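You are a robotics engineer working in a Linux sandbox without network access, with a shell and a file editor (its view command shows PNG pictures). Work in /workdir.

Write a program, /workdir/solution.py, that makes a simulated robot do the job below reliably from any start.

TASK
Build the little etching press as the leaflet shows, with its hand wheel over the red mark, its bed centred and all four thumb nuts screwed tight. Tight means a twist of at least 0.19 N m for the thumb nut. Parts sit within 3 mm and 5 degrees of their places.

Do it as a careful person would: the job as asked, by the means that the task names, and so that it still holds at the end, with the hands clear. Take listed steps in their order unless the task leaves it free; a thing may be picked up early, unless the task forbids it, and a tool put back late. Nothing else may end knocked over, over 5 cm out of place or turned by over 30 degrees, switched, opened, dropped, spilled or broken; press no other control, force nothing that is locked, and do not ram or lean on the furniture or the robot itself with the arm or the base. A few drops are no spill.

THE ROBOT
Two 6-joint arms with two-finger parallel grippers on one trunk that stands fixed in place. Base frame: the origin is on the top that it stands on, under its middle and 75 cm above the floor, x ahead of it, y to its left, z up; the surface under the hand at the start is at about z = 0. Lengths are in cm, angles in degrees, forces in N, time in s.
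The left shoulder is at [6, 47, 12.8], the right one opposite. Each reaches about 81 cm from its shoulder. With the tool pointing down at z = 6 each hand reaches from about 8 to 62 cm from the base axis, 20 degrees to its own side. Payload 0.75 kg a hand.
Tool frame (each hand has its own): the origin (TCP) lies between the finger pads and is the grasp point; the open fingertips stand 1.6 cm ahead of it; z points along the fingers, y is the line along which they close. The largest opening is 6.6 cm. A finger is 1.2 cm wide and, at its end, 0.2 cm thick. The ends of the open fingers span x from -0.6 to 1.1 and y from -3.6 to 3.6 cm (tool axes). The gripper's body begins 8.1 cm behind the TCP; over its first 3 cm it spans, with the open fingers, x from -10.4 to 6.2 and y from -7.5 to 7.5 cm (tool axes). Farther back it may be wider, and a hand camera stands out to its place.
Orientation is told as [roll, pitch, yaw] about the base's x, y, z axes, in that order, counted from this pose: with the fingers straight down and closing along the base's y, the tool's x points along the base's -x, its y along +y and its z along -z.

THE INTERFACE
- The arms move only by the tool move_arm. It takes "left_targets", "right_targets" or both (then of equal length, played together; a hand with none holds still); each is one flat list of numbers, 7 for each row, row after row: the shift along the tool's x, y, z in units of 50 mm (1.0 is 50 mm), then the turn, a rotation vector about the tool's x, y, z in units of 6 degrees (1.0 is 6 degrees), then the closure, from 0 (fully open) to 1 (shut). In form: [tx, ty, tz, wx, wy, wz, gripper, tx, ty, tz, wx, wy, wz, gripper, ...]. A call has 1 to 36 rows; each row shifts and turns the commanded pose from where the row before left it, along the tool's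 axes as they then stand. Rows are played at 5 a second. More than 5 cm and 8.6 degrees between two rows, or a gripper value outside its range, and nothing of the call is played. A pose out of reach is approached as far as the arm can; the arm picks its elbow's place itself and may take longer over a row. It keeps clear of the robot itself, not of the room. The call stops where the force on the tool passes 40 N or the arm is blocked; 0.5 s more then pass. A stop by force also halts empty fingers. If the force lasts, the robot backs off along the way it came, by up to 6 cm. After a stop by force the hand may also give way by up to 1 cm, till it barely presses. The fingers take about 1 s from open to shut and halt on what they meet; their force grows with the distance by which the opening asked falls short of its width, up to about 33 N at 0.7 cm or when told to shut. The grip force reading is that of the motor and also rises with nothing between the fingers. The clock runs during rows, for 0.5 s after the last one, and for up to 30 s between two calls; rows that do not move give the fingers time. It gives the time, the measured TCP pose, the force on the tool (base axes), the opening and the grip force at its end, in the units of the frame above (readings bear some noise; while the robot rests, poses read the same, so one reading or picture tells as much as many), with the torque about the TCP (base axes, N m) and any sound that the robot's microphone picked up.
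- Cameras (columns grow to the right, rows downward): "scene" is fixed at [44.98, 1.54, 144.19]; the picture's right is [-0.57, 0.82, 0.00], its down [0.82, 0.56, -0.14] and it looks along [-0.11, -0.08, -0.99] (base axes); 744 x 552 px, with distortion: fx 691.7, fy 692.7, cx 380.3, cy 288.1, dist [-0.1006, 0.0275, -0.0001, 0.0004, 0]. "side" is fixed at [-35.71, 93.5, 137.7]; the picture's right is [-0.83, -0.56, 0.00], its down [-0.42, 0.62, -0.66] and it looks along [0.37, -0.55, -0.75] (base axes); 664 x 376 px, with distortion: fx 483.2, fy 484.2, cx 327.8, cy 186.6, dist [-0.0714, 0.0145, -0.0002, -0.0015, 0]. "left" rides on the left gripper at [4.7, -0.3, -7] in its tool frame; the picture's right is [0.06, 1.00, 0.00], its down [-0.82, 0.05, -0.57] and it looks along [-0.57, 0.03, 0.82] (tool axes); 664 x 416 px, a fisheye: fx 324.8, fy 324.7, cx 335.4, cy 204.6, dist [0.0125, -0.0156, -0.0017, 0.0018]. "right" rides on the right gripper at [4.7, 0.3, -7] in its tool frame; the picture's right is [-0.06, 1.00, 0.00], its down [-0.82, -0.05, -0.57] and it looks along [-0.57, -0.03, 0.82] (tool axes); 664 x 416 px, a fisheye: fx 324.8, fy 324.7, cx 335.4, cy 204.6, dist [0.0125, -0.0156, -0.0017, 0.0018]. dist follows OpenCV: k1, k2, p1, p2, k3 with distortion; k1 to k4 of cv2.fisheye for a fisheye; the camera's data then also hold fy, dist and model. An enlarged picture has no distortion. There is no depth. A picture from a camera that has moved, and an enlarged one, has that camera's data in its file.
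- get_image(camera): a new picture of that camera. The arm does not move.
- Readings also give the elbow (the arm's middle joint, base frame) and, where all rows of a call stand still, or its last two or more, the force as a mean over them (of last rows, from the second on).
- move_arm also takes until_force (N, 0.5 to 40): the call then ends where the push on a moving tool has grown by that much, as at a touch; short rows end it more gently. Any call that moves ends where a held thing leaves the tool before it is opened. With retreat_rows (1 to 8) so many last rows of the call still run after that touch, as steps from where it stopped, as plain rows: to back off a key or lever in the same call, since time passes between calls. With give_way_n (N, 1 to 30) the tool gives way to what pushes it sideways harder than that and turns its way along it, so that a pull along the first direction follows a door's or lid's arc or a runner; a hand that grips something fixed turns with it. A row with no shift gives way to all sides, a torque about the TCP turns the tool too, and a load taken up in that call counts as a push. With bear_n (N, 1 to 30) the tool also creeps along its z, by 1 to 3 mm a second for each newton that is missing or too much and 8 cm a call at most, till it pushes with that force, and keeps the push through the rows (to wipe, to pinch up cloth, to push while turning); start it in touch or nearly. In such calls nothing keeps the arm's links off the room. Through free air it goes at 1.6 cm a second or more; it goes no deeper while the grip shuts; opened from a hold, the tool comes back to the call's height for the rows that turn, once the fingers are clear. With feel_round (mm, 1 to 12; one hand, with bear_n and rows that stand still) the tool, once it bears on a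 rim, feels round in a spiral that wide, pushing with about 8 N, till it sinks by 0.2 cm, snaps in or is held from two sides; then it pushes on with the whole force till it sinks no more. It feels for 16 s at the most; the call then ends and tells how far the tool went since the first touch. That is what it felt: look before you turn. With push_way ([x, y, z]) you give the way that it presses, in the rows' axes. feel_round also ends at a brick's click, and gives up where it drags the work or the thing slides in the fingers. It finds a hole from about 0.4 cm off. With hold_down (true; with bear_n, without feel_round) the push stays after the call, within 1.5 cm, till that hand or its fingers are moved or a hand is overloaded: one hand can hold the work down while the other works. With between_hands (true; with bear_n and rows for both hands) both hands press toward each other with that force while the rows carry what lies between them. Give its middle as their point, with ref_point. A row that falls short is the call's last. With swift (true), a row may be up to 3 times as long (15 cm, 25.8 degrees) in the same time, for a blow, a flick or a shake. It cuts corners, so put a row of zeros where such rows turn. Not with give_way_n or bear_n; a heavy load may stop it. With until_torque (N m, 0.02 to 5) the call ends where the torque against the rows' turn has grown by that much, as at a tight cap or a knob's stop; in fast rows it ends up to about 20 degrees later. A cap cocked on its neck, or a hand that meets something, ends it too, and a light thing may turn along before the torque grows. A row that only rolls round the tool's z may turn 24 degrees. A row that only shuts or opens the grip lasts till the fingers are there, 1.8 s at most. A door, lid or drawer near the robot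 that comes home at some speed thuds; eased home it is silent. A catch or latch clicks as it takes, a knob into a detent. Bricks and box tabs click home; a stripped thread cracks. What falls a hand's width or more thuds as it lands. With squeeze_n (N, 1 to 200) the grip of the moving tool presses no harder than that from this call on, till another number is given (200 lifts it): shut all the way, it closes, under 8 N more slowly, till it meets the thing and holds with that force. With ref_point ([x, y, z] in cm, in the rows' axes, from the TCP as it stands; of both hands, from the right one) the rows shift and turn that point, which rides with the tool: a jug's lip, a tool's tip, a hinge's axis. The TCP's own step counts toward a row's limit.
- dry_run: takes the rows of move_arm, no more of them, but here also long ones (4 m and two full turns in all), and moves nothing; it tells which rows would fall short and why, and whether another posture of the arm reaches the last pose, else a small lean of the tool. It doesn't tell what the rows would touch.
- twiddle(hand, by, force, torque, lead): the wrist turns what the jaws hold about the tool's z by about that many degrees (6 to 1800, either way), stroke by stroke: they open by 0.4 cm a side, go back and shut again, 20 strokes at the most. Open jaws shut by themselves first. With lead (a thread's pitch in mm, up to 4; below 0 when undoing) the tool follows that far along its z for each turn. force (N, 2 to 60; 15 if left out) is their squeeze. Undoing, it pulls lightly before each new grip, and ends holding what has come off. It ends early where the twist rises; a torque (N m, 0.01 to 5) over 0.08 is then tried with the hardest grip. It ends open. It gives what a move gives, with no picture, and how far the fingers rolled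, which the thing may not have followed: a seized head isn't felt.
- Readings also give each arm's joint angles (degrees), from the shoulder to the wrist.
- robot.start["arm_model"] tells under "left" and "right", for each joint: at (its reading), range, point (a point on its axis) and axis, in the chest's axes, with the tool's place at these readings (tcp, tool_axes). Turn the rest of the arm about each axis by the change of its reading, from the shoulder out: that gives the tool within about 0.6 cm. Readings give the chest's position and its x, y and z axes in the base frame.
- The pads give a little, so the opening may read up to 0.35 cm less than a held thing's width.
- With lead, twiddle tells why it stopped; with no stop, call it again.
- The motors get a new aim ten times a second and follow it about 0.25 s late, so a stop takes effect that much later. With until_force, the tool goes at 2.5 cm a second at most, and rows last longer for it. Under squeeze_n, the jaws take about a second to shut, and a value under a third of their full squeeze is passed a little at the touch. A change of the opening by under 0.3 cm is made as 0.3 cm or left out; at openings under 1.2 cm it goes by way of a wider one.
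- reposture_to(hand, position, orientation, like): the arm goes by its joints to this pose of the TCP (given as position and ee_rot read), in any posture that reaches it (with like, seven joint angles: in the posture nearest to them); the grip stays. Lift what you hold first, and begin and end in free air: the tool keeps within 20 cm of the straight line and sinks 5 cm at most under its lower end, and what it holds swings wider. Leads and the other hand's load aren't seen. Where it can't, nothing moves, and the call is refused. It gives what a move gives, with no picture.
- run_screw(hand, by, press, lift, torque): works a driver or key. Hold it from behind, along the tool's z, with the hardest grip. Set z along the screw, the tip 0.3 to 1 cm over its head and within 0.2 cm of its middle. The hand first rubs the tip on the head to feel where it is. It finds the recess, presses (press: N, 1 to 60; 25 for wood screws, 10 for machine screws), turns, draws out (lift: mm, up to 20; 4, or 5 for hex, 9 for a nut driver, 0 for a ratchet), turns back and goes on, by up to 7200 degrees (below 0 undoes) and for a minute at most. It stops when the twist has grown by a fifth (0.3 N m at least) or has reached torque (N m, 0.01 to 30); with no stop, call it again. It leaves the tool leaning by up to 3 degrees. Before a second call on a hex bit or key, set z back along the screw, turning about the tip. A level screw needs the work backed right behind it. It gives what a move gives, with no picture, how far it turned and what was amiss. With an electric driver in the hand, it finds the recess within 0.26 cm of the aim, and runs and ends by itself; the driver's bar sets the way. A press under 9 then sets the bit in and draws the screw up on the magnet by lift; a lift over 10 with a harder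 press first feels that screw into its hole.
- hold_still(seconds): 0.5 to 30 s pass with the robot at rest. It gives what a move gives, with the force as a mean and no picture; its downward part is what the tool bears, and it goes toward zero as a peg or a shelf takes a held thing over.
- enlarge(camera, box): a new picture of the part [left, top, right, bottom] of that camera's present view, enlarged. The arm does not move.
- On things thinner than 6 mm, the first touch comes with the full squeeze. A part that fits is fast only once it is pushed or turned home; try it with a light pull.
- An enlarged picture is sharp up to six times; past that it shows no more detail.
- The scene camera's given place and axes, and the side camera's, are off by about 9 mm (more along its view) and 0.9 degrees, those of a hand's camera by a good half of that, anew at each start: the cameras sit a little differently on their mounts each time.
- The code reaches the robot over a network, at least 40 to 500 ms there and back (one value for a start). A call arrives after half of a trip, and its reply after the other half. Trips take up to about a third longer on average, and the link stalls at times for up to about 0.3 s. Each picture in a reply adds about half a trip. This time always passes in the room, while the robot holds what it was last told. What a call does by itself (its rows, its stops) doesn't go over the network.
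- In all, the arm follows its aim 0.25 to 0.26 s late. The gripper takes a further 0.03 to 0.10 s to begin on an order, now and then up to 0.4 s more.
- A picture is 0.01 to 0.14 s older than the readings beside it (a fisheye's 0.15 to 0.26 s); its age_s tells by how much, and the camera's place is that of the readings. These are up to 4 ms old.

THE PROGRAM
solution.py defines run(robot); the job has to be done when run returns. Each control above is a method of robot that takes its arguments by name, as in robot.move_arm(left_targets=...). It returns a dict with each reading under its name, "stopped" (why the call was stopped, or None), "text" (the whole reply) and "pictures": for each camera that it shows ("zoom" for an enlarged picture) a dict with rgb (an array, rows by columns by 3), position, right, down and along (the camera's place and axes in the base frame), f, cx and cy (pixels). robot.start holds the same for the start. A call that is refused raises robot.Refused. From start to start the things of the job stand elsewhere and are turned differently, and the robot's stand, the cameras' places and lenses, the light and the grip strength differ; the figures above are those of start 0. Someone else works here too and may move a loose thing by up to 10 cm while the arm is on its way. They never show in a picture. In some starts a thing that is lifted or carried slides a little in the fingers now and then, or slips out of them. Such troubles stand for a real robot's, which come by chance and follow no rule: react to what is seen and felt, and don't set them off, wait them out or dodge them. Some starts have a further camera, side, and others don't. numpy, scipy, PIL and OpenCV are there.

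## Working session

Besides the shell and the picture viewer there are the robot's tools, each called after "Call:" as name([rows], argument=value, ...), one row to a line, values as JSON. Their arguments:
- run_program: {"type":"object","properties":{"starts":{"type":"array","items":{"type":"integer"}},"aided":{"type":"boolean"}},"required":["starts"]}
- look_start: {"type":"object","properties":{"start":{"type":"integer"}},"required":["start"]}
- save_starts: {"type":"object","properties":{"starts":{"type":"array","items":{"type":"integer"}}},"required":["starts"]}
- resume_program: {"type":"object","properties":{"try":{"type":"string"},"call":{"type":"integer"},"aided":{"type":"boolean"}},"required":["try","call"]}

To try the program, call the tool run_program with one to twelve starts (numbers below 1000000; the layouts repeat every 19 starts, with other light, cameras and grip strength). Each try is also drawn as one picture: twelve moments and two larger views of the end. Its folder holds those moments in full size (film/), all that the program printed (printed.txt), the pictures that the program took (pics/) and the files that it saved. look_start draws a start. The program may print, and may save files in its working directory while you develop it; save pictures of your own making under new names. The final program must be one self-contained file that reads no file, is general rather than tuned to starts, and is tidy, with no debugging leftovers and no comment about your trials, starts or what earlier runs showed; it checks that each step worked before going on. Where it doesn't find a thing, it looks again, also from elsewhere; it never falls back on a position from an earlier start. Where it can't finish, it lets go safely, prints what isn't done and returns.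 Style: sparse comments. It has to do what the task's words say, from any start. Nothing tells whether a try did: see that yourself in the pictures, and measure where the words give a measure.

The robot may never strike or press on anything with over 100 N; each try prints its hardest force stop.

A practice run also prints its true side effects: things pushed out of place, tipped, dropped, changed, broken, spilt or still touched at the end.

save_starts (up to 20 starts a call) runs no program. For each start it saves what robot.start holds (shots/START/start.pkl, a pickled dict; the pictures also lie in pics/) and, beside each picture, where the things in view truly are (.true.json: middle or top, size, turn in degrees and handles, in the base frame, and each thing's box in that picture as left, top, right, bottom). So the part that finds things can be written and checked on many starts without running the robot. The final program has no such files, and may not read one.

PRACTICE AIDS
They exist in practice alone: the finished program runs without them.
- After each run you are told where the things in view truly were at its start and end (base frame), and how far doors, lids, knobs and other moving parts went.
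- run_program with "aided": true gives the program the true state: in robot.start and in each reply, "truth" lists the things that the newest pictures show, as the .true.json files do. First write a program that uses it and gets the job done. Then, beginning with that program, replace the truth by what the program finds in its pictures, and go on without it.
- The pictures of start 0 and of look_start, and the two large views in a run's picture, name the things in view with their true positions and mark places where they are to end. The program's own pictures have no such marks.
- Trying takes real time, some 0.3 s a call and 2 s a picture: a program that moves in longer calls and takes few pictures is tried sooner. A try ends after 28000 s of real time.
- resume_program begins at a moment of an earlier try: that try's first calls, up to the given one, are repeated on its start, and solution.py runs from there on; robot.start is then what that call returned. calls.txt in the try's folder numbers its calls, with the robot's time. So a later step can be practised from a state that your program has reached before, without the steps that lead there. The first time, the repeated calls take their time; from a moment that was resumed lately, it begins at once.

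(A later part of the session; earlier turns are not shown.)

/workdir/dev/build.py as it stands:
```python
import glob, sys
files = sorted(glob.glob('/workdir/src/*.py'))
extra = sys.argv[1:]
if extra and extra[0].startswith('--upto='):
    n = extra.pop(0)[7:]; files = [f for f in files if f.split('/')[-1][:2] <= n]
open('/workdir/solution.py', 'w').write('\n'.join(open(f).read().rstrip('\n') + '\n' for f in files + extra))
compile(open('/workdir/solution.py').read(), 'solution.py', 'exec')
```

```bash
cd /workdir; cat dev/trace.py dev/chaos.py dev/lg.sh dev/off.py; for r in runs/022*; do echo $r; cat $r/printed.txt | tail -3 | cut -c1-300; grep -c . $r/log.txt; grep CHAOS $r/log.txt | cut -c1-100; done
```

```text
import pickle, time, traceback
np.set_printoptions(precision=2, suppress=True, linewidth=220)
class Dev: job = None; depth = 0; fits = []; n = 0; f = None; pics = 0; truth = {}
def log(*a):
    if Dev.f is None: Dev.f = open('log.txt', 'w')
    print(f"{Dev.job.link.last['clock'] if Dev.job else 0:6.0f} c{Dev.n}", ' ' * Dev.depth, *a, file=Dev.f, flush=True)
def pose_s(T): return f"{T[:3, 3]} yaw{heading(T[:3, 0]):.0f} tilt{angle(T[:3, 2], Z):.1f}"
_fit = Fit.__init__
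def fit_init(self, *a, **k): _fit(self, *a, **k); Dev.fits.append(self)
Fit.__init__ = fit_init
import resource
LIMIT = 2900
_call = Link.call
def call(self, control, **k):
    if self.last['clock'] > LIMIT: raise SystemError('too long')
    r = _call(self, control, **k); Dev.n += 1
    if r.get('stopped') or any('out of reach' in key for key in r): log('STOP', control, (r.get('stopped') or '')[:150], [(key, str(r[key])[:150]) for key in r if 'reach' in key])
    for t in r.get('truth') or []: Dev.truth.setdefault(t['name'], []).append((Dev.n, t))
    for key in r:
        if 'sound' in key or 'heard' in key: log('SOUND', r[key])
    return r
Link.call = call
def draw(v, fits):
    im = np.ascontiguousarray(v.rgb[..., ::-1]).copy()
    for f in fits:
        t = Trace(v, f.shape, f.T, f.T[:3, 3], f.others, f.x[-1] * f.SWELL)
        if len(t.uv) > 3:
            for u, o, s in zip(t.uv, *t.measure(3)): cv2.circle(im, tuple((u * 16).round().astype(int)), 20, (0, 255, 0) if s > .4 and abs(o) < 1 else (255, 0, 255), -1, cv2.LINE_AA, 4)
    return im
def pack(v): return dict(png=cv2.imencode('.png', v.rgb)[1], T=v.T, f=v.f, c=v.c, dist=v.dist, fisheye=v.fisheye, blind=[(s.hull[:, 1].__abs__().min() * 2, T) for s, T in v.blind])
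def kind_of(shape): return ([k.name for k in KINDS + (BASE,) if k.shape is shape] + [k.name + '+' for k in KINDS if k.cradled and k.cradled.shape is shape] + ['notch' if shape is NOTCH else 'press'])[0]
def report(tag, fits):
    best = {}
    for f in fits:
        if f.shape not in best or f.score > best[f.shape].score: best[f.shape] = f
    for s, f in best.items(): log(f'  fit {kind_of(s)} {f.score:.2f} n{f.count} d{gap(f.T, f.start)} s{f.x[-1] * 4:.0f} all', *[f'{g.score:.2f}' for g in fits if g.shape is s][:14])
    views = max((f.views for f in fits), key=len, default=[])
    if views:
        name = f'v{Dev.n:04d}_{tag}'
        cv2.imwrite(name + '.jpg', np.vstack([draw(v, best.values()) for v in views[:2]]))
        pickle.dump(dict(views=[pack(v) for v in views], fits=[dict(kind=kind_of(f.shape), T=f.T, start=f.start, score=f.score, others=[(kind_of(s), T) for s, T in f.others if any(k.shape is s for k in KINDS + (BASE,))]) for f in best.values()]), open(name + '.pkl', 'wb'))
def wrap(cls, name, before=None, after=None, fits=False):
    inner = getattr(cls, name)
    def outer(self, *a, **k):
        if before: log(name, before(self, *a, **k))
        n = len(Dev.fits); Dev.depth += 1
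        try: r = inner(self, *a, **k)
        except Exception as e: log(name, 'RAISED', repr(e)); raise
        finally: Dev.depth -= 1
        if fits: report(name, Dev.fits[n:]); del Dev.fits[n:]
        if after: log(name, '->', after(self, r, *a, **k))
        return r
    setattr(cls, name, outer)
NAMES = {'bearing block': BLOCK, 'lower press roller': LOWER, 'thin bed roller': THIN, 'spacer sleeve': SLEEVE, 'press bed': BED, 'top press roller': TOP, 'bridge bar': BAR, 'thumb nut': NUT}
def true(job, thing, T=None):
    T = thing.T if T is None else T; base = [(round(c[0] - 32.85) + 27.85, c[1] - 18.5) for k, v in Dev.truth.items() if k.startswith('lower') for c in [v[0][1]['centre']]]
    ts = [t for k, v in Dev.truth.items() if NAMES.get(k) is thing.kind for n, t in v if n > Dev.n - 3]
    if not ts or not base: return ''
    c = apply(T, (thing.shape.hull.min(0) + thing.shape.hull.max(0)) / 2); off = np.r_[job.space.B[:2, 3] - base[0], 0]
    t = min(ts, key=lambda t: norm(t['centre'] + off - c)); d = t['centre'] + off - c
    return f" TRUE {d.round(1)} t{t.get('tilt')}" if norm(d) < 4 else ''
def mv(m): return f"{m.arm.name} ({m.pose[0, 3]:.1f},{m.pose[1, 3]:.1f},{m.pose[2, 3]:.1f}) l{angle(m.hover[:3, 2], -Z):.0f} e{m.arm.body.joints(m.hover)[0, 2]:.0f} r{m.rise:.2f} o{m.opening}"
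_job = Job.__init__
def job_init(self, robot):
    Dev.start = dict(robot.start, pictures={k: dict(v, rgb=np.zeros_like(v['rgb'])[:, :, :1].astype(np.uint8).copy()) for k, v in robot.start['pictures'].items() if k in ('left', 'right')})
    _job(self, robot); Dev.job = self
Job.__init__ = job_init
def save(job):
    sp = job.space; Dev.fits.clear()
    d = dict(last={k: v for k, v in job.link.last.items() if k != 'pictures'}, start=Dev.start, n=Dev.n,
        arms=[dict(x=a.body.x, sightings=a.body.sightings, **{k: getattr(a, k) for k in ('closure', 'order', 'aim', 'way', 'bias')}) for a in job.arms],
        out=[a in job.out for a in job.arms], space={k: getattr(sp, k) for k in ('B', 'outer', 'far')}, table=np.packbits(sp.table), heights=np.round(sp.heights * 10).astype(np.uint8),
        things=[(t.kind.name, t.T, t.seated, t.cradled) for t in sp.things], cradles=[([k.name for k in KINDS if k.cradle is s][0], T) for s, T in sp.vacant], tight=[s.tight for s in job.seats],
        seats=[sp.things.index(s.thing) if s.thing else None for s in job.seats],
        load=job.load and (job.arms.index(job.load.arm), job.load.thing.kind.name, job.load.grasp, job.load.width))
    pickle.dump(d, open(f'ck{Dev.n:04d}.pkl', 'wb'))
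def restore(robot, file):
    d = pickle.load(open(file, 'rb')); K = {k.name: k for k in KINDS}
    class Old: start = d['start']
    job = Job(Old); sp = job.space; Dev.start = d['start']; Dev.n = d['n']
    job.link.robot = robot; job.link.last.update(d['last']); job.link.last.update({k: v for k, v in robot.start.items() if k != 'pictures'})
    for a, e in zip(job.arms, d['arms']): a.body.set(e.pop('x')); a.body.sightings = e.pop('sightings'); a.__dict__.update(e)
    job.out = {a for a, o in zip(job.arms, d['out']) if o}; sp.__dict__.update(d['space'])
    sp.table = np.unpackbits(d['table']).reshape(Chart.SIZE) > 0; sp.heights = d['heights'] / 10; sp.mat = sp.heights > 0
    sp.inland = (cv2.erode(np.uint8(sp.table | (Chart.apart(sp.stand) < 2.5)), disc(3)) > 0) & sp.table & (Chart.grid[..., 0] > -1)
    for name, T, seated, *c in d['things']: sp.things.append(Thing(K[name], T, *c)); sp.things[-1].seated = seated
    sp.vacant = [(K[n].cradle, T) for n, T in d['cradles']]
    for s, t in zip(job.seats, d.get('tight', [])): s.tight = t
    for s, i in zip(job.seats, d['seats']): s.thing = None if i is None else sp.things[i]
    if d['load']: i, name, g, w = d['load']; job.load = Load(job.arms[i], Thing(K[name], frame()), g, w)
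    return job
wrap(Job, 'fill', lambda s, seat: (save(s), f'======== {seat.kind.name} {seat.T[:3, 3]} cpu{time.process_time():.0f} MB{resource.getrusage(0).ru_maxrss >> 10}')[1])
wrap(Job, 'calibrate', None, lambda s, r, arm: f'{arm.name} {len(r)} views x {arm.body.x} B {pose_s(s.space.B)}')
wrap(Job, 'spot_base', None, lambda s, r, v: (Dev.fits.clear(), r and f'{r.score:.2f} n{r.count}')[1])
wrap(Job, 'measure', None, lambda s, r, arm, t, p: f'{t.kind.name} {r[1] - (t.kind is NUT) * NUT_SEAT * Z} yaw {heading(t.T[:3, 0]) % 30:.0f}', True)
wrap(Job, 'tighten', lambda s, seat: (save(s), '-------- tighten')[1])
wrap(Job, 'centre_bed', lambda s, w: (save(s), '-------- bed')[1])
wrap(Job, 'ease_roller', lambda s: 'EASE')
wrap(Job, 'set_aside', lambda s: 'ASIDE')
wrap(Job, 'finish', lambda s: '')
_build = Job.build
def build(self):
    try: _build(self)
    except Exception: log(traceback.format_exc()); raise
Job.build = build
wrap(Arm, 'roll', None, lambda s, r, by, *a, **k: f'{by:.0f} {r} j6 {s.q[5]:.1f} w {s.read("grip_width")} F {s.read("wrist_force")} {s.read("ft_torque")}')
wrap(Arm, 'anchor', None, lambda s, r, *a: f'{a} F {s.read("wrist_force")} {s.read("ft_torque")}')
wrap(Job, 'survey', None, lambda s, r, *a, **k: len(r))
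def strays(job, kind):
    base = [(round(c[0] - 32.85) + 27.85, c[1] - 18.5) for k, v in Dev.truth.items() if k.startswith('lower') for c in [v[0][1]['centre']]]
    if not base: return ''
    off = np.r_[Dev.B0[:2, 3] - base[0], 0]; out = []
    for n, t in sorted([e for k, v in Dev.truth.items() if NAMES.get(k) is kind for e in v if e[0] > Dev.n0], key=lambda e: -e[0]):
        c = t['centre'] + off
        if all(norm(c - p) > .5 for p, _ in out) and all(norm(c - o.T[:3, 3]) > 1.7 for o in job.space.things if o.kind is kind): out.append((c, t.get('tilt')))
    return ' '.join(f'STRAY {c.round(1)} t{t}' for c, t in out)
_note = Job.note
def note(self, chart, kind, *a):
    if not hasattr(Dev, 'B0'): Dev.B0 = self.space.B
    if a: save(self); log('note', kind.name, strays(self, kind))
    return _note(self, chart, kind, *a)
Job.note = note
wrap(Job, 'search', lambda s, kind, near=None: setattr(Dev, 'n0', Dev.n) or f'SEARCH {kind.name} {near}', lambda s, r, *a: f'FOUND {r}')
wrap(Job, 'back_off', lambda s, arm: f'BACK {arm.name}')
wrap(Job, 'go'); wrap(Job, 'sides', lambda s, t: 'SIDES'); wrap(Job, 'release', lambda s, m: '')
wrap(Job, 'recognise', None, lambda s, r, arm, t, d=False: f'{r} ' + 'DOUBTFUL ' * d + pose_s(t.T) + true(s, t), True)
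wrap(Job, 'inspect', None, lambda s, r: f'{r is not None} held {inv(s.load.grasp)[:3, 3]} w{s.load.arm.read("grip_width")}', True)
wrap(Space, 'rebase', lambda s, T: f'REBASE {pose_s(T)}')
wrap(Job, 'base_seen', None, lambda s, r, arm, v: gap(r @ s.space.B @ frame(10 * Z), s.space.B @ frame(10 * Z)), True)
wrap(Job, 'check_seat', lambda s: setattr(Dev, 'thing', s.fitted) or '', lambda s, r: f'{"SEATED" if Dev.thing.seated else "NOT SEATED"} {(inv(s.space.B) @ Dev.thing.T)[:3, 3] - s.seat.T[:3, 3]}' + true(s, Dev.thing), True)
wrap(Job, 'pick', lambda s, m: mv(m), lambda s, r, m: f'{"ok" if s.load else "MISSED"} w{m.arm.read("grip_width")}')
wrap(Job, 'put_down', lambda s, m: mv(m))
wrap(Job, 'insert', lambda s, m: mv(m), lambda s, r, m: 'in' if s.fitted else 'BLOCKED')
wrap(Arm, 'lower', None, lambda s, r, *a: 'ok' if r else 'CAUGHT')
wrap(Arm, 'glide', None, lambda s, r, T, *a, **k: f'z{T[2, 3]:.2f} miss {gap(T, s.pose)} F{np.array(s.read("wrist_force"))}')
wrap(Plan, '__init__', None, lambda s, r, *a: f'plan {s.cost:.1f} ' + ' | '.join(mv(m) for m in s.moves))
_find = Chart.find
def find(self, kind, count, area, heights, known, hint=None, fallen=False):
    n = len(Dev.fits); r = _find(self, kind, count, area, heights, known, hint, fallen)
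    if hint is None:
        rest = max([f.score for f in Dev.fits[n:] if all(norm(f.T[:2, 3] - g.T[:2, 3]) > 2 for g in r)] + [0])
        log('find', kind.name, 'FALLEN' * fallen, f'next {rest:.2f}', *[f'| {f.worth:.2f} {pose_s(f.T)}' for f in r]); del Dev.fits[n:]
        im = self.rgb[..., ::-1].astype(np.uint8).copy(); im[~area] //= 3
        for m, c in ((heights > 0, (255, 0, 0)), (self.apart(list(known) + [(kind.shape, f.T) for f in r]) == 0, (0, 0, 255))): cv2.drawContours(im, cv2.findContours(m.astype(np.uint8), cv2.RETR_LIST, cv2.CHAIN_APPROX_NONE)[0], -1, c, 1)
        cv2.imwrite(f'chart{Dev.n:04d}.jpg', im[::-1, ::-1])
    return r
Chart.find = find
_run = run
RESUME = None
def resumed(robot):
    job = restore(robot, RESUME)
    try:
        for seat in job.seats:
            job.seat = seat
            if not seat.thing: job.fill(seat); fresh = True
            else: fresh = False
            if seat.kind is NUT and not seat.tight: job.tighten(seat)
            if seat.kind is BED and fresh: job.centre_bed(.12)
        job.centre_bed(.2)
    except (Unfinished, Stopped) as e: log('UNFINISHED', e); print('UNFINISHED', e)
    job.finish()
def run(robot):
    try: (resumed if RESUME else _run)(robot)
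    except Exception: log(traceback.format_exc()); print('CRASH', traceback.format_exc()[-600:])
    log('END', time.process_time())
LIMIT = 3300
import random as _random
_rnd = _random.Random(time.time_ns()); Dev.drop = None
_pick, _inspect, _call2 = Job.pick, Job.inspect, Link.call
def pick(self, move):
    Dev.drop = None; _pick(self, move)
    if self.load and _rnd.random() < (0.12 if self.seat.kind is BLOCK and self.seat.T[2, 3] < 3 else 0.3): Dev.drop = _rnd.randint(4, 10)
def inspect(self): Dev.drop = None; return _inspect(self)
def call2(self, control, **k):
    job = Dev.job; key = job and job.load and f'{job.load.arm.name}_targets'
    if Dev.drop is None or control != 'move_arm' or key not in k: return _call2(self, control, **k)
    rows = np.reshape(k[key], (-1, 7))
    if Dev.drop >= len(rows): Dev.drop -= len(rows); return _call2(self, control, **k)
    rows = rows[:Dev.drop + 3].copy(); rows[Dev.drop:, 6] = max(0, 1 - (job.load.width + 1.5) / OPEN); log('CHAOS', job.load.thing.kind.name, 'row', Dev.drop); Dev.drop = None
    _call2(self, control, **{key: rows.ravel().tolist()}); _call2(self, 'hold_still', seconds=0.5)
    r = dict(_call2(self, control, **{key: [0, 0, 0, 0, 0, 0, 1.0]})); r['stopped'] = 'chaos'
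    return r
Job.pick, Job.inspect, Link.call = pick, inspect, call2
#!/bin/bash
# lg.sh run from to [all]
f=/workdir/runs/$1/log.txt
if [ -z "$4" ]; then pat="glide ->\|lower -> ok\|roll ->\|base_seen ->\|fit base\|spot_base"; else pat="XXXX"; fi
awk -v a=$2 -v b=$3 '{c=substr($2,2)+0; if (c>=a && c<=b) print}' $f | grep -v "$pat" | sed 's/__init__ -> //; s/stopped in //; s/  */ /g' | cut -c1-${W:-175}
import pickle, sys, time, glob
for f in sorted(glob.glob('/workdir/src/*.py')): exec(compile(open(f).read(), f, 'exec'))
np.set_printoptions(precision=2, suppress=True, linewidth=200)
def mkview(e, file):
    T = e['T']
    v = View(dict(rgb=cv2.imread(file)[..., ::-1], position=T[:3, 3], right=T[:3, 0], down=T[:3, 1], along=T[:3, 2], f=e['f'][0], fy=e['f'][1], cx=e['c'][0], cy=e['c'][1], dist=e['dist'], model='fisheye' if e['fisheye'] else None))
    if e.get('mount') is not None: v.blind = [(finger_shape(e.get('w', OPEN)), inv(e['mount']))]
    return v
def load8(run):
    D = pickle.load(open(f'/workdir/runs/{run}/log.pkl', 'rb'))
    return D, {e['name']: (e, mkview(e, f"/workdir/runs/{run}/{e['name']}.png")) for e in D['log'] if 'T' in e}
def bgr(v, scale=1): return cv2.resize(np.ascontiguousarray(v.rgb[..., ::-1]), None, fx=scale, fy=scale, interpolation=cv2.INTER_CUBIC)
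def overlay(v, shape, T, others=(), scale=1, im=None, r=20):
    if im is None: im = bgr(v, scale)
    t = Trace(v, shape, T, T[:3, 3], others)
    if len(t.uv) < 4: return im
    o, s = t.measure(3)
    for u, oo, ss in zip(t.uv, o, s):
        cv2.circle(im, tuple((((u + .5) * scale - .5) * 16).round().astype(int)), r, (0, 255, 0) if ss > .4 and abs(oo) < 1 else (255, 0, 255), -1, cv2.LINE_AA, 4)
    return im
def mont(ims, ncol, out='/workdir/pics/m.png', scale=1):
    ims = [cv2.resize(i, None, fx=scale, fy=scale, interpolation=cv2.INTER_AREA) for i in ims]
    H = max(i.shape[0] for i in ims); W = max(i.shape[1] for i in ims)
    ims = [cv2.copyMakeBorder(i, 0, H - i.shape[0], 0, W - i.shape[1], 0) for i in ims]
    while len(ims) % ncol: ims.append(np.zeros_like(ims[0]))
    cv2.imwrite(out, np.vstack([np.hstack(ims[i:i + ncol]) for i in range(0, len(ims), ncol)]))
import json, os, re
def jview(f):
    d = json.load(open(f[:-4] + '.json')); d['rgb'] = cv2.imread(f)[..., ::-1]; return View(d)
def unpack(e):
    T = e['T']
    v = View(dict(rgb=cv2.imdecode(e['png'], 1), position=T[:3, 3], right=T[:3, 0], down=T[:3, 1], along=T[:3, 2], f=e['f'][0], fy=e['f'][1], cx=e['c'][0], cy=e['c'][1], dist=e['dist'], model='fisheye' if e['fisheye'] else None))
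    v.blind = [(finger_shape(round(w, 1)), T) for w, T in e['blind']]
    return v
NAMES = {'bearing block': BLOCK, 'lower press roller': LOWER, 'thin bed roller': THIN, 'spacer sleeve': SLEEVE, 'press bed': BED, 'top press roller': TOP, 'bridge bar': BAR, 'thumb nut': NUT}
def layout(s):
    out = []
    for f in glob.glob(f'/workdir/shots/{s % 19}/**/*.true.json', recursive=True):
        d = json.load(open(f)); d = d if isinstance(d, list) else d.get('things', d)
        for t in d:
            if t['name'] in NAMES and all(norm(np.subtract(t['centre'], u['centre'])) > .5 for u in out): out.append(t)
    return out
def old_job(run, ck=None):
    d = pickle.load(open(ck or sorted(glob.glob(f'/workdir/runs/{run}/ck*.pkl'))[0], 'rb'))
    class Old: start = d['start']
    job = Job(Old)
    for a, e in zip(job.arms, d['arms']): a.body.set(e['x'])
    job.space.B = d['space']['B']
    return job, d
def survey_of(run):
    job, d = old_job(run); s = int(run.split('start')[1])
    n = sum('get_image' in l for l in open(f'/workdir/runs/{run}/calls.txt').readlines()[:d['n']])
    views = []
    for f in [f for f in sorted(glob.glob(f'/workdir/runs/{run}/pics/*.png'), key=lambda f: int(os.path.basename(f).split('_')[0])) if '/000_' not in f][:n]:
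        v = jview(f); arm = job.arms['right' in f]
        v.q = inverse(shifted(v.T @ inv(arm.body.stated), -arm.shoulder), arm.lengths)[0]
        views.append(arm.mount(v, v.q))
    truth = layout(s); low = [t for t in truth if t['name'].startswith('lower')][0]['centre']
    M = job.space.B @ inv(frame((round(low[0] - 32.85) + 27.85, low[1] - 18.5, 2)))
    return job, views, [(NAMES[t['name']], apply(M, t['centre']), t.get('tilt', 0)) for t in truth]
SURVEYS = ['011_start0', '011_start3', '011_start13', '011_start17'] + [f'014_start{s}' for s in (20, 25, 27, 28, 30, 34)]
def picmap(run):
    calls = [int(l.split()[0]) for l in open(f'/workdir/runs/{run}/calls.txt') if l.split()[-1] in ('enlarge', 'get_image')]
    files = sorted((f for f in glob.glob(f'/workdir/runs/{run}/pics/*.png') if '/000_' not in f), key=lambda f: int(os.path.basename(f).split('_')[0]))
    return dict(zip(calls[::-1], files[::-1]))
def job_at(run, n):
    class R: pass
    g = {}
    src = open('/workdir/dev/trace.py').read(); src = src[src.index('def restore'):src.index("wrap(Job, 'fill'")]
    class Dev: pass
    env = dict(globals(), Dev=Dev); exec(src, env)
    R.start = {}
    return env['restore'](R, f'/workdir/runs/{run}/ck{n:04d}.pkl')
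def views_at(job, pm, calls):
    out = []
    for c in calls:
        v = jview(pm[c]); arm = job.arms[int(v.T[1, 3] < 0) if False else LAST[0]]
        v.q = inverse(shifted(v.T @ inv(arm.body.stated), -arm.shoulder), arm.lengths)[0]
        v.T = arm.body.poses(v.q)[0] @ arm.body.camera; v.blind = [(finger_shape(OPEN), inv(arm.body.camera))]; out.append(v)
    return out
def study_at(job, pm, n):
    LAST[0] = int('right' in pm[n - 1]); return views_at(job, pm, (n - 1, n))
LAST = [0]
def job_before(run, n): return job_at(run, max(c for c in (int(g[-8:-4]) for g in glob.glob(f'/workdir/runs/{run}/ck*.pkl')) if c <= n))
runs/022_start57
Not finished: no lower roller was found that the fingers can take. Not in place: lower roller, thin roller, thin roller, sleeve, sleeve, sleeve, sleeve, bed, bearing block, bearing block, top roller, bridge bar, bridge bar, thumb nut, thumb nut, thumb nut, thumb nut. Nuts not tight: 4.
313
   384 c214    CHAOS lower roller row 5
runs/022_start59
Not finished: no bearing block was found that the fingers can take. Not in place: bearing block, top roller, bridge bar, bridge bar, thumb nut, thumb nut, thumb nut, thumb nut. Nuts not tight: 4.
854
   388 c229    CHAOS thin roller row 10
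   691 c437    CHAOS bed row 6
   730 c464    CHAOS bed row 10
   782 c495    CHAOS bed row 4
   903 c571    CHAOS bearing block row 10
   962 c602    CHAOS bearing block row 5
runs/022_start60
Not finished: a thin roller could not be put in its place. Not in place: thin roller, sleeve, sleeve, sleeve, sleeve, bed, bearing block, bearing block, top roller, bridge bar, bridge bar, thumb nut, thumb nut, thumb nut, thumb nut. Nuts not tight: 4.
551
   299 c130    CHAOS bearing block row 4
   546 c273    CHAOS thin roller row 7
   585 c297    CHAOS thin roller row 9
runs/022_start61
Not finished: no lower roller was found that the fingers can take. Not in place: lower roller, thin roller, thin roller, sleeve, sleeve, sleeve, sleeve, bed, bearing block, bearing block, top roller, bridge bar, bridge bar, thumb nut, thumb nut, thumb nut, thumb nut. Nuts not tight: 4.
396
   457 c211    CHAOS lower roller row 10
runs/022_start63
                                   ^^^^^^^^^^^^^^^^^^^^^^^^^^^^^
SystemError: too long

1156
   555 c267    CHAOS thin roller row 10
runs/022_start66
Not finished: no bearing block was found that the fingers can take. Not in place: bearing block, top roller, bridge bar, bridge bar, thumb nut, thumb nut, thumb nut, thumb nut. Nuts not tight: 4.
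1192
   267 c126    CHAOS bearing block row 7
   370 c183    CHAOS bearing block row 7
   696 c398    CHAOS sleeve row 7
  1186 c637    CHAOS sleeve row 10
  1342 c738    CHAOS bed row 9
  1550 c875    CHAOS bearing block row 10
  1597 c901    CHAOS bearing block row 5
  1693 c947    CHAOS bearing block row 4
  1808 c999    CHAOS bearing block row 9
  1910 c1049    CHAOS bearing block row 6
  2013 c1104    CHAOS bearing block row 7
  2111 c1153    CHAOS bearing block row 0
runs/022_start69
Not finished: no top roller was found that the fingers can take. Not in place: top roller, bridge bar, bridge bar, thumb nut, thumb nut, thumb nut, thumb nut. Nuts not tight: 4.
1053
   400 c238    CHAOS thin roller row 4
   441 c262    CHAOS thin roller row 7
   479 c289    CHAOS thin roller row 6
   518 c317    CHAOS thin roller row 4
   731 c452    CHAOS sleeve row 10
   774 c476    CHAOS sleeve row 10
  1081 c656    CHAOS bed row 4
  1150 c699    CHAOS bed row 7
  1372 c835    CHAOS top roller row 10
runs/022_start70
Not finished: a sleeve could not be put in its place. Not in place: sleeve, sleeve, bed, bearing block, bearing block, top roller, bridge bar, bridge bar, thumb nut, thumb nut, thumb nut, thumb nut. Nuts not tight: 4.
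803
   427 c217    CHAOS thin roller row 8
   564 c296    CHAOS sleeve row 5
   978 c514    CHAOS sleeve row 9
runs/022_start72
1496
   590 c342    CHAOS sleeve row 4
   637 c367    CHAOS sleeve row 5
   821 c475    CHAOS bearing block row 5
   967 c553    CHAOS bearing block row 5
  1376 c820    CHAOS thumb nut row 8
  1424 c846    CHAOS thumb nut row 7
  1954 c1164    CHAOS thumb nut row 7
runs/022_start73
Not finished: no thin roller was found that the fingers can take. Not in place: thin roller, sleeve, sleeve, sleeve, sleeve, bed, bearing block, bearing block, top roller, bridge bar, bridge bar, thumb nut, thumb nut, thumb nut, thumb nut. Nuts not tight: 4.
410
   383 c192    CHAOS lower roller row 5
   523 c269    CHAOS thin roller row 6
   577 c299    CHAOS thin roller row 9
```

```bash
cd /workdir; python3 dev/build.py; W=200 bash dev/lg.sh 022_start59 560 720 | grep -v "fit \|anchor" | head -90
```

```text
 892 c564 recognise -> True [14.18 0.03 1.48] yaw180 tilt0.1 TRUE [-0.1 -0.2 0. ] t0
 892 c564 plan 0.5 right (14.2,0.0,1.5) l0 e68 r0.00 o3.4 | right (32.5,-6.8,7.9) l0 e55 r0.10 o2.7
 892 c564 pick right (14.2,0.0,1.5) l0 e68 r0.00 o3.4
 903 c571 pick -> ok w1.76
 903 c571 plan 0.5 right (32.5,-6.8,7.9) l0 e57 r0.10 o2.7
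 903 c571 CHAOS bearing block row 10
 907 c572 SOUND thud
 909 c574 go RAISED Stopped('chaos')
 909 c574 back_off BACK right
 910 c576 back_off BACK right
 912 c578 search SEARCH bearing block [21.27 -2.22 0. ]
 927 c588 survey -> 3
 927 c588 note bearing block STRAY [16.9 -0.4 0.9] t90
 927 c588 find bearing block next 0.23 | 0.54 [16.99 -0.32 0.9 ] yaw-119 tilt90.0
 927 c588 search -> FOUND True
 927 c588 plan 5.6 left (51.5,31.4,1.9) l7 e64 r0.00 o3.4 | left (10.0,9.0,1.5) l9 e91 r0.00 o2.7 | right (10.0,9.0,1.5) l9 e42 r0.00 o2.7 | right (32.5,-6.8,7.9) l9 e48 r0.10 o2.7
 948 c594 recognise -> True [51.5 31.36 1.92] yaw50 tilt8.8 TRUE [-0.4 0.2 0.1] t10
 948 c594 plan 5.2 left (51.5,31.4,1.9) l7 e64 r0.00 o3.4 | left (10.0,9.0,1.5) l9 e91 r0.00 o2.7 | right (10.0,9.0,1.5) l9 e42 r0.00 o2.7 | right (32.5,-6.8,7.9) l9 e48 r0.10 o2.7
 948 c594 pick left (51.5,31.4,1.9) l7 e64 r0.00 o3.4
 962 c602 pick -> ok w1.76
 962 c602 plan 5.1 left (10.0,9.0,1.5) l9 e91 r0.00 o2.7 | right (10.0,9.0,1.5) l9 e42 r0.00 o2.7 | right (32.5,-6.8,7.9) l9 e48 r0.10 o2.7
 962 c602 CHAOS bearing block row 5
 965 c603 SOUND thud
 967 c605 go RAISED Stopped('chaos')
 967 c605 back_off BACK left
 969 c607 back_off BACK left
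 970 c609 search SEARCH bearing block [40.61 17.9 0. ]
 980 c616 survey -> 2
 980 c616 note bearing block STRAY [45.7 26.8 1.7] t90
 980 c616 find bearing block next 0.34 | 0.64 [46.05 26.64 1.7 ] yaw-119 tilt90.0
 980 c616 search -> FOUND True
 980 c616 plan 20.3 left (46.0,26.6,1.7) l45 e67 r0.03 o4.6 | left (8.0,-12.0,4.2) l45 e51 r0.00 o3.9 | right (8.0,-12.0,4.2) l54 e132 r0.00 o2.7 | right (32.5,-6.8,7.9) l36 e78 r0.10 o2.7
 992 c621 recognise -> True [46.06 26.69 1.68] yaw-119 tilt90.0 TRUE [-0.3 0.1 0. ] t90
 992 c621 plan 19.8 left (46.1,26.7,1.7) l45 e67 r0.03 o4.6 | left (8.0,-12.0,4.2) l45 e51 r0.00 o3.9 | right (8.0,-12.0,4.2) l54 e132 r0.00 o2.7 | right (32.5,-6.8,7.9) l36 e78 r0.10 o2.7
 992 c621 pick left (46.1,26.7,1.7) l45 e67 r0.03 o4.6
 1005 c627 pick -> ok w2.92
 1005 c627 plan 16.4 left (8.0,-12.0,4.2) l45 e51 r0.00 o3.9 | right (8.0,-12.0,4.2) l54 e132 r0.00 o2.7 | right (32.5,-6.8,7.9) l36 e78 r0.10 o2.7
 1017 c632 inspect -> True held [1.48 0.02 2.2 ] w2.92
 1017 c632 plan 16.5 left (8.0,-12.0,4.2) l45 e50 r0.00 o3.9 | right (8.0,-12.0,4.2) l54 e132 r0.00 o2.7 | right (32.5,-6.8,7.9) l36 e78 r0.10 o2.7
 1017 c632 put_down left (8.0,-12.0,4.2) l45 e50 r0.00 o3.9
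 1022 c635 release 
 1025 c637 plan 9.6 right (8.1,-12.0,4.2) l54 e138 r0.00 o3.4 | right (32.5,-6.8,7.9) l36 e78 r0.10 o2.7
 1039 c643 recognise -> True [ 8.26 -12.04 4.2 ] yaw82 tilt90.0 TRUE [-0. -0.2 -0. ] t90
 1039 c643 plan 9.2 right (8.3,-12.0,4.2) l54 e138 r0.00 o3.4 | right (32.5,-6.8,7.9) l36 e78 r0.10 o2.7
 1039 c643 pick right (8.3,-12.0,4.2) l54 e138 r0.00 o3.4
 1054 c650 pick -> ok w1.76
 1054 c650 plan 4.5 right (32.5,-6.8,7.9) l36 e78 r0.10 o2.7
 1060 c654 inspect -> True held [0.31 0.01 0.9 ] w1.76
 1060 c654 plan 4.1 right (32.5,-6.8,7.9) l36 e78 r0.10 o2.7
 1060 c654 insert right (32.5,-6.8,7.9) l36 e78 r0.10 o2.7
 1064 c657 lower -> CAUGHT
 1071 c663 release 
 1074 c665 insert -> in
 1074 c665 check_seat 
 1074 c665 sides SIDES
 1082 c674 check_seat -> SEATED [0. 0. 0.] TRUE [-0.1 -0. 0. ] t0
 1082 c674 fill ======== bearing block [0. 5. 5.9] cpu228 MB337
 1082 c674 plan 24.4 left (17.0,-0.3,0.9) l0 e63 r0.00 o4.6 | left (10.0,9.0,0.9) l0 e101 r0.00 o3.9 | left (10.0,9.0,0.9) l45 e54 r0.03 o3.9 | left (14.0,12.0,4.2) l45 e119 r0.00 o3.9 | left (14.0,12
 1099 c680 recognise -> True [16.98 -0.28 0.88] yaw-119 tilt90.0 TRUE [-0.1 -0.1 0. ] t90
 1099 c680 plan 24.0 left (17.0,-0.3,0.9) l0 e63 r0.00 o4.6 | left (10.0,9.0,0.9) l0 e101 r0.00 o3.9 | left (10.0,9.0,0.9) l45 e54 r0.03 o3.9 | left (14.0,12.0,4.2) l45 e119 r0.00 o3.9 | left (14.0,12
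 1099 c680 pick left (17.0,-0.3,0.9) l0 e63 r0.00 o4.6
 1116 c686 pick -> ok w2.92
 1116 c686 plan 24.0 left (10.0,9.0,0.9) l1 e94 r0.00 o3.9 | right (10.0,9.0,0.9) l45 e60 r0.03 o3.9 | right (10.0,-9.0,4.2) l45 e106 r0.00 o3.9 | left (10.0,-9.0,4.2) l54 e89 r0.00 o2.7 | left (32.6,
 1126 c690 inspect -> True held [2.08 0. 1.07] w2.92
 1126 c690 plan 24.0 left (10.0,9.0,0.9) l0 e94 r0.00 o3.9 | right (10.0,9.0,0.9) l45 e60 r0.03 o3.9 | right (10.0,-9.0,4.2) l45 e106 r0.00 o3.9 | left (10.0,-9.0,4.2) l54 e89 r0.00 o2.7 | left (32.6,
 1126 c690 put_down left (10.0,9.0,0.9) l0 e94 r0.00 o3.9
 1134 c693 release 
 1137 c695 plan 20.2 right (10.1,9.0,0.9) l45 e63 r0.01 o4.6 | right (12.0,-9.0,4.2) l45 e115 r0.00 o3.9 | right (12.0,-9.0,4.2) l54 e123 r0.00 o2.7 | right (32.6,3.2,7.9) l36 e45 r0.10 o2.7
 1151 c701 recognise -> False [10.12 9.01 0.9 ] yaw-31 tilt89.9 TRUE [-0.1 -0.2 -0. ] t90
 1151 c701 search SEARCH bearing block [10.12 9.01 0. ]
 1172 c709 survey -> 2
 1172 c709 note bearing block STRAY [10. 8.8 0.9] t90
 1172 c709 find bearing block next 0.57 | 0.52 [10.17 9. 0.9 ] yaw-31 tilt90.0
 1172 c709 search -> FOUND True
 1172 c709 plan 20.4 right (10.2,9.0,0.9) l45 e63 r0.03 o4.6 | right (12.0,-9.0,4.2) l45 e115 r0.00 o3.9 | right (12.0,-9.0,4.2) l54 e123 r0.00 o2.7 | right (32.6,3.2,7.9) l36 e45 r0.10 o2.7
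 1189 c715 recognise -> False [10.17 9. 0.9 ] yaw-31 tilt90.0 TRUE [-0.1 -0.2 0. ] t90
 1189 c715 search SEARCH bearing block [10.17 9. 0. ]
```

```bash
cd /workdir; grep "=======" runs/022_start63/log.txt | cut -c1-100; W=200 bash dev/lg.sh 022_start63 600 800 | grep -v "fit \|anchor" | head -70
```

```text
   245 c110  fill ======== bearing block [ 0.  -5.   1.5] cpu98 MB337
   368 c172  fill ======== bearing block [0.  5.  1.5] cpu111 MB338
   430 c203  fill ======== lower roller [0.  0.  2.3] cpu115 MB338
   484 c233  fill ======== thin roller [-7.5  0.   3. ] cpu118 MB338
   532 c257  fill ======== thin roller [7.5 0.  3. ] cpu120 MB338
   634 c315  fill ======== sleeve [-3.  -5.   3.7] cpu127 MB338
   692 c343  fill ======== sleeve [-3.   5.   3.7] cpu135 MB338
   751 c374  fill ======== sleeve [ 3.  -5.   3.7] cpu142 MB338
   817 c403  fill ======== sleeve [3.  5.  3.7] cpu149 MB338
 1198 c603 recognise -> True [ 6.83 -35.34 0.7 ] yaw-1 tilt0.0 TRUE [-0.1 -0. -0. ] t0
 1198 c603 plan 54.6 right (6.8,-35.3,0.7) l27 e127 r0.16 o3.2 | right (36.9,3.7,5.7) l27 e50 r0.60 o2.5
 1198 c603 pick right (6.8,-35.3,0.7) l27 e127 r0.16 o3.2
 1208 c607 STOP move_arm [('right hand out of reach, approached as far as the arm can', "row 1 (row 1: the arm would meet the robot's body; short by 0.3 cm and 0.0 degrees)")]
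 1208 c607 glide RAISED Stopped('out of reach')
 1208 c607 lower RAISED Stopped('out of reach')
 1208 c607 pick RAISED Stopped('out of reach')
 1208 c607 back_off BACK right
 1212 c609 plan 57.5 right (6.8,-35.3,0.7) l27 e127 r0.16 o3.2 | right (36.9,3.7,5.7) l27 e50 r0.60 o2.5
 1218 c614 recognise -> True [ 6.83 -35.33 0.71] yaw-0 tilt0.0 TRUE [-0.1 -0. -0. ] t0
 1218 c614 plan 57.0 right (6.8,-35.3,0.7) l27 e127 r0.15 o3.2 | right (36.9,3.7,5.7) l27 e50 r0.60 o2.5
 1218 c614 pick right (6.8,-35.3,0.7) l27 e127 r0.15 o3.2
 1226 c616 STOP move_arm [('right hand out of reach, approached as far as the arm can', "row 3 (row 3: the arm would meet the robot's body; short by 0.6 cm and 0.0 degrees)")]
 1226 c616 glide RAISED Stopped('out of reach')
 1226 c616 lower RAISED Stopped('out of reach')
 1226 c616 pick RAISED Stopped('out of reach')
 1226 c616 back_off BACK right
 1230 c618 plan 59.9 right (6.8,-35.3,0.7) l27 e127 r0.15 o3.2 | right (36.9,3.7,5.7) l27 e50 r0.60 o2.5
 1236 c623 recognise -> True [ 6.81 -35.32 0.71] yaw-0 tilt0.0 TRUE [-0.1 -0.1 -0. ] t0
 1236 c623 plan 59.5 right (6.8,-35.3,0.7) l27 e127 r0.15 o3.2 | right (36.9,3.7,5.7) l27 e50 r0.60 o2.5
 1236 c623 pick right (6.8,-35.3,0.7) l27 e127 r0.15 o3.2
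 1243 c625 STOP move_arm [('right hand out of reach, approached as far as the arm can', "row 3 (row 3: the arm would meet the robot's body; short by 0.7 cm and 0.0 degrees)")]
 1243 c625 glide RAISED Stopped('out of reach')
 1243 c625 lower RAISED Stopped('out of reach')
 1243 c625 pick RAISED Stopped('out of reach')
 1243 c625 back_off BACK right
 1248 c627 plan inf 
 1248 c627 sides SIDES
 1248 c627 back_off BACK right
 1251 c629 back_off BACK right
 1253 c631 back_off BACK right
 1256 c633 back_off BACK right
 1258 c635 back_off BACK right
 1260 c637 back_off BACK right
 1263 c639 back_off BACK right
 1265 c641 back_off BACK right
 1268 c643 back_off BACK right
 1270 c645 back_off BACK right
 1272 c647 back_off BACK right
 1275 c649 back_off BACK right
 1277 c651 plan inf 
 1277 c651 search SEARCH sleeve [ 6.81 -35.32 0. ]
 1290 c658 survey -> 2
 1290 c658 note sleeve STRAY [ 6.7 -35.4 0.7] t0
 1290 c658 find sleeve next 0.39 | 0.61 [ 6.88 -35.38 0.71] yaw-0 tilt0.0 | 0.28 [ 23.2 -40.76 1.6 ] yaw-95 tilt90.0 | 0.28 [ 7.79 -36.32 0.67] yaw-41 tilt90.6
 1290 c658 search -> FOUND True
 1290 c658 plan inf 
 1290 c658 sides SIDES
 1290 c658 back_off BACK right
 1300 c660 back_off BACK right
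 1303 c662 back_off BACK right
 1305 c664 back_off BACK right
 1308 c666 back_off BACK right
 1310 c668 back_off BACK right
 1312 c670 back_off BACK right
 1315 c672 back_off BACK right
 1317 c674 back_off BACK right
 1320 c676 back_off BACK right
 1322 c678 back_off BACK right
 1324 c680 back_off BACK right
 1327 c682 plan inf 
 1327 c682 search SEARCH sleeve [ 6.88 -35.38 0. ]
 1343 c689 survey -> 2
 1343 c689 note sleeve STRAY [ 6.7 -35.4 0.7] t0
 1343 c689 find sleeve next 0.32 | 0.30 [ 23.07 -40.69 1.6 ] yaw86 tilt90.0
 1343 c689 find sleeve FALLEN next 0.00
 1343 c689 sides SIDES
 1358 c694 recognise -> False DOUBTFUL [ 23.07 -40.69 1.6 ] yaw86 tilt90.0
 1358 c694 back_off BACK right
 1364 c696 back_off BACK right
```

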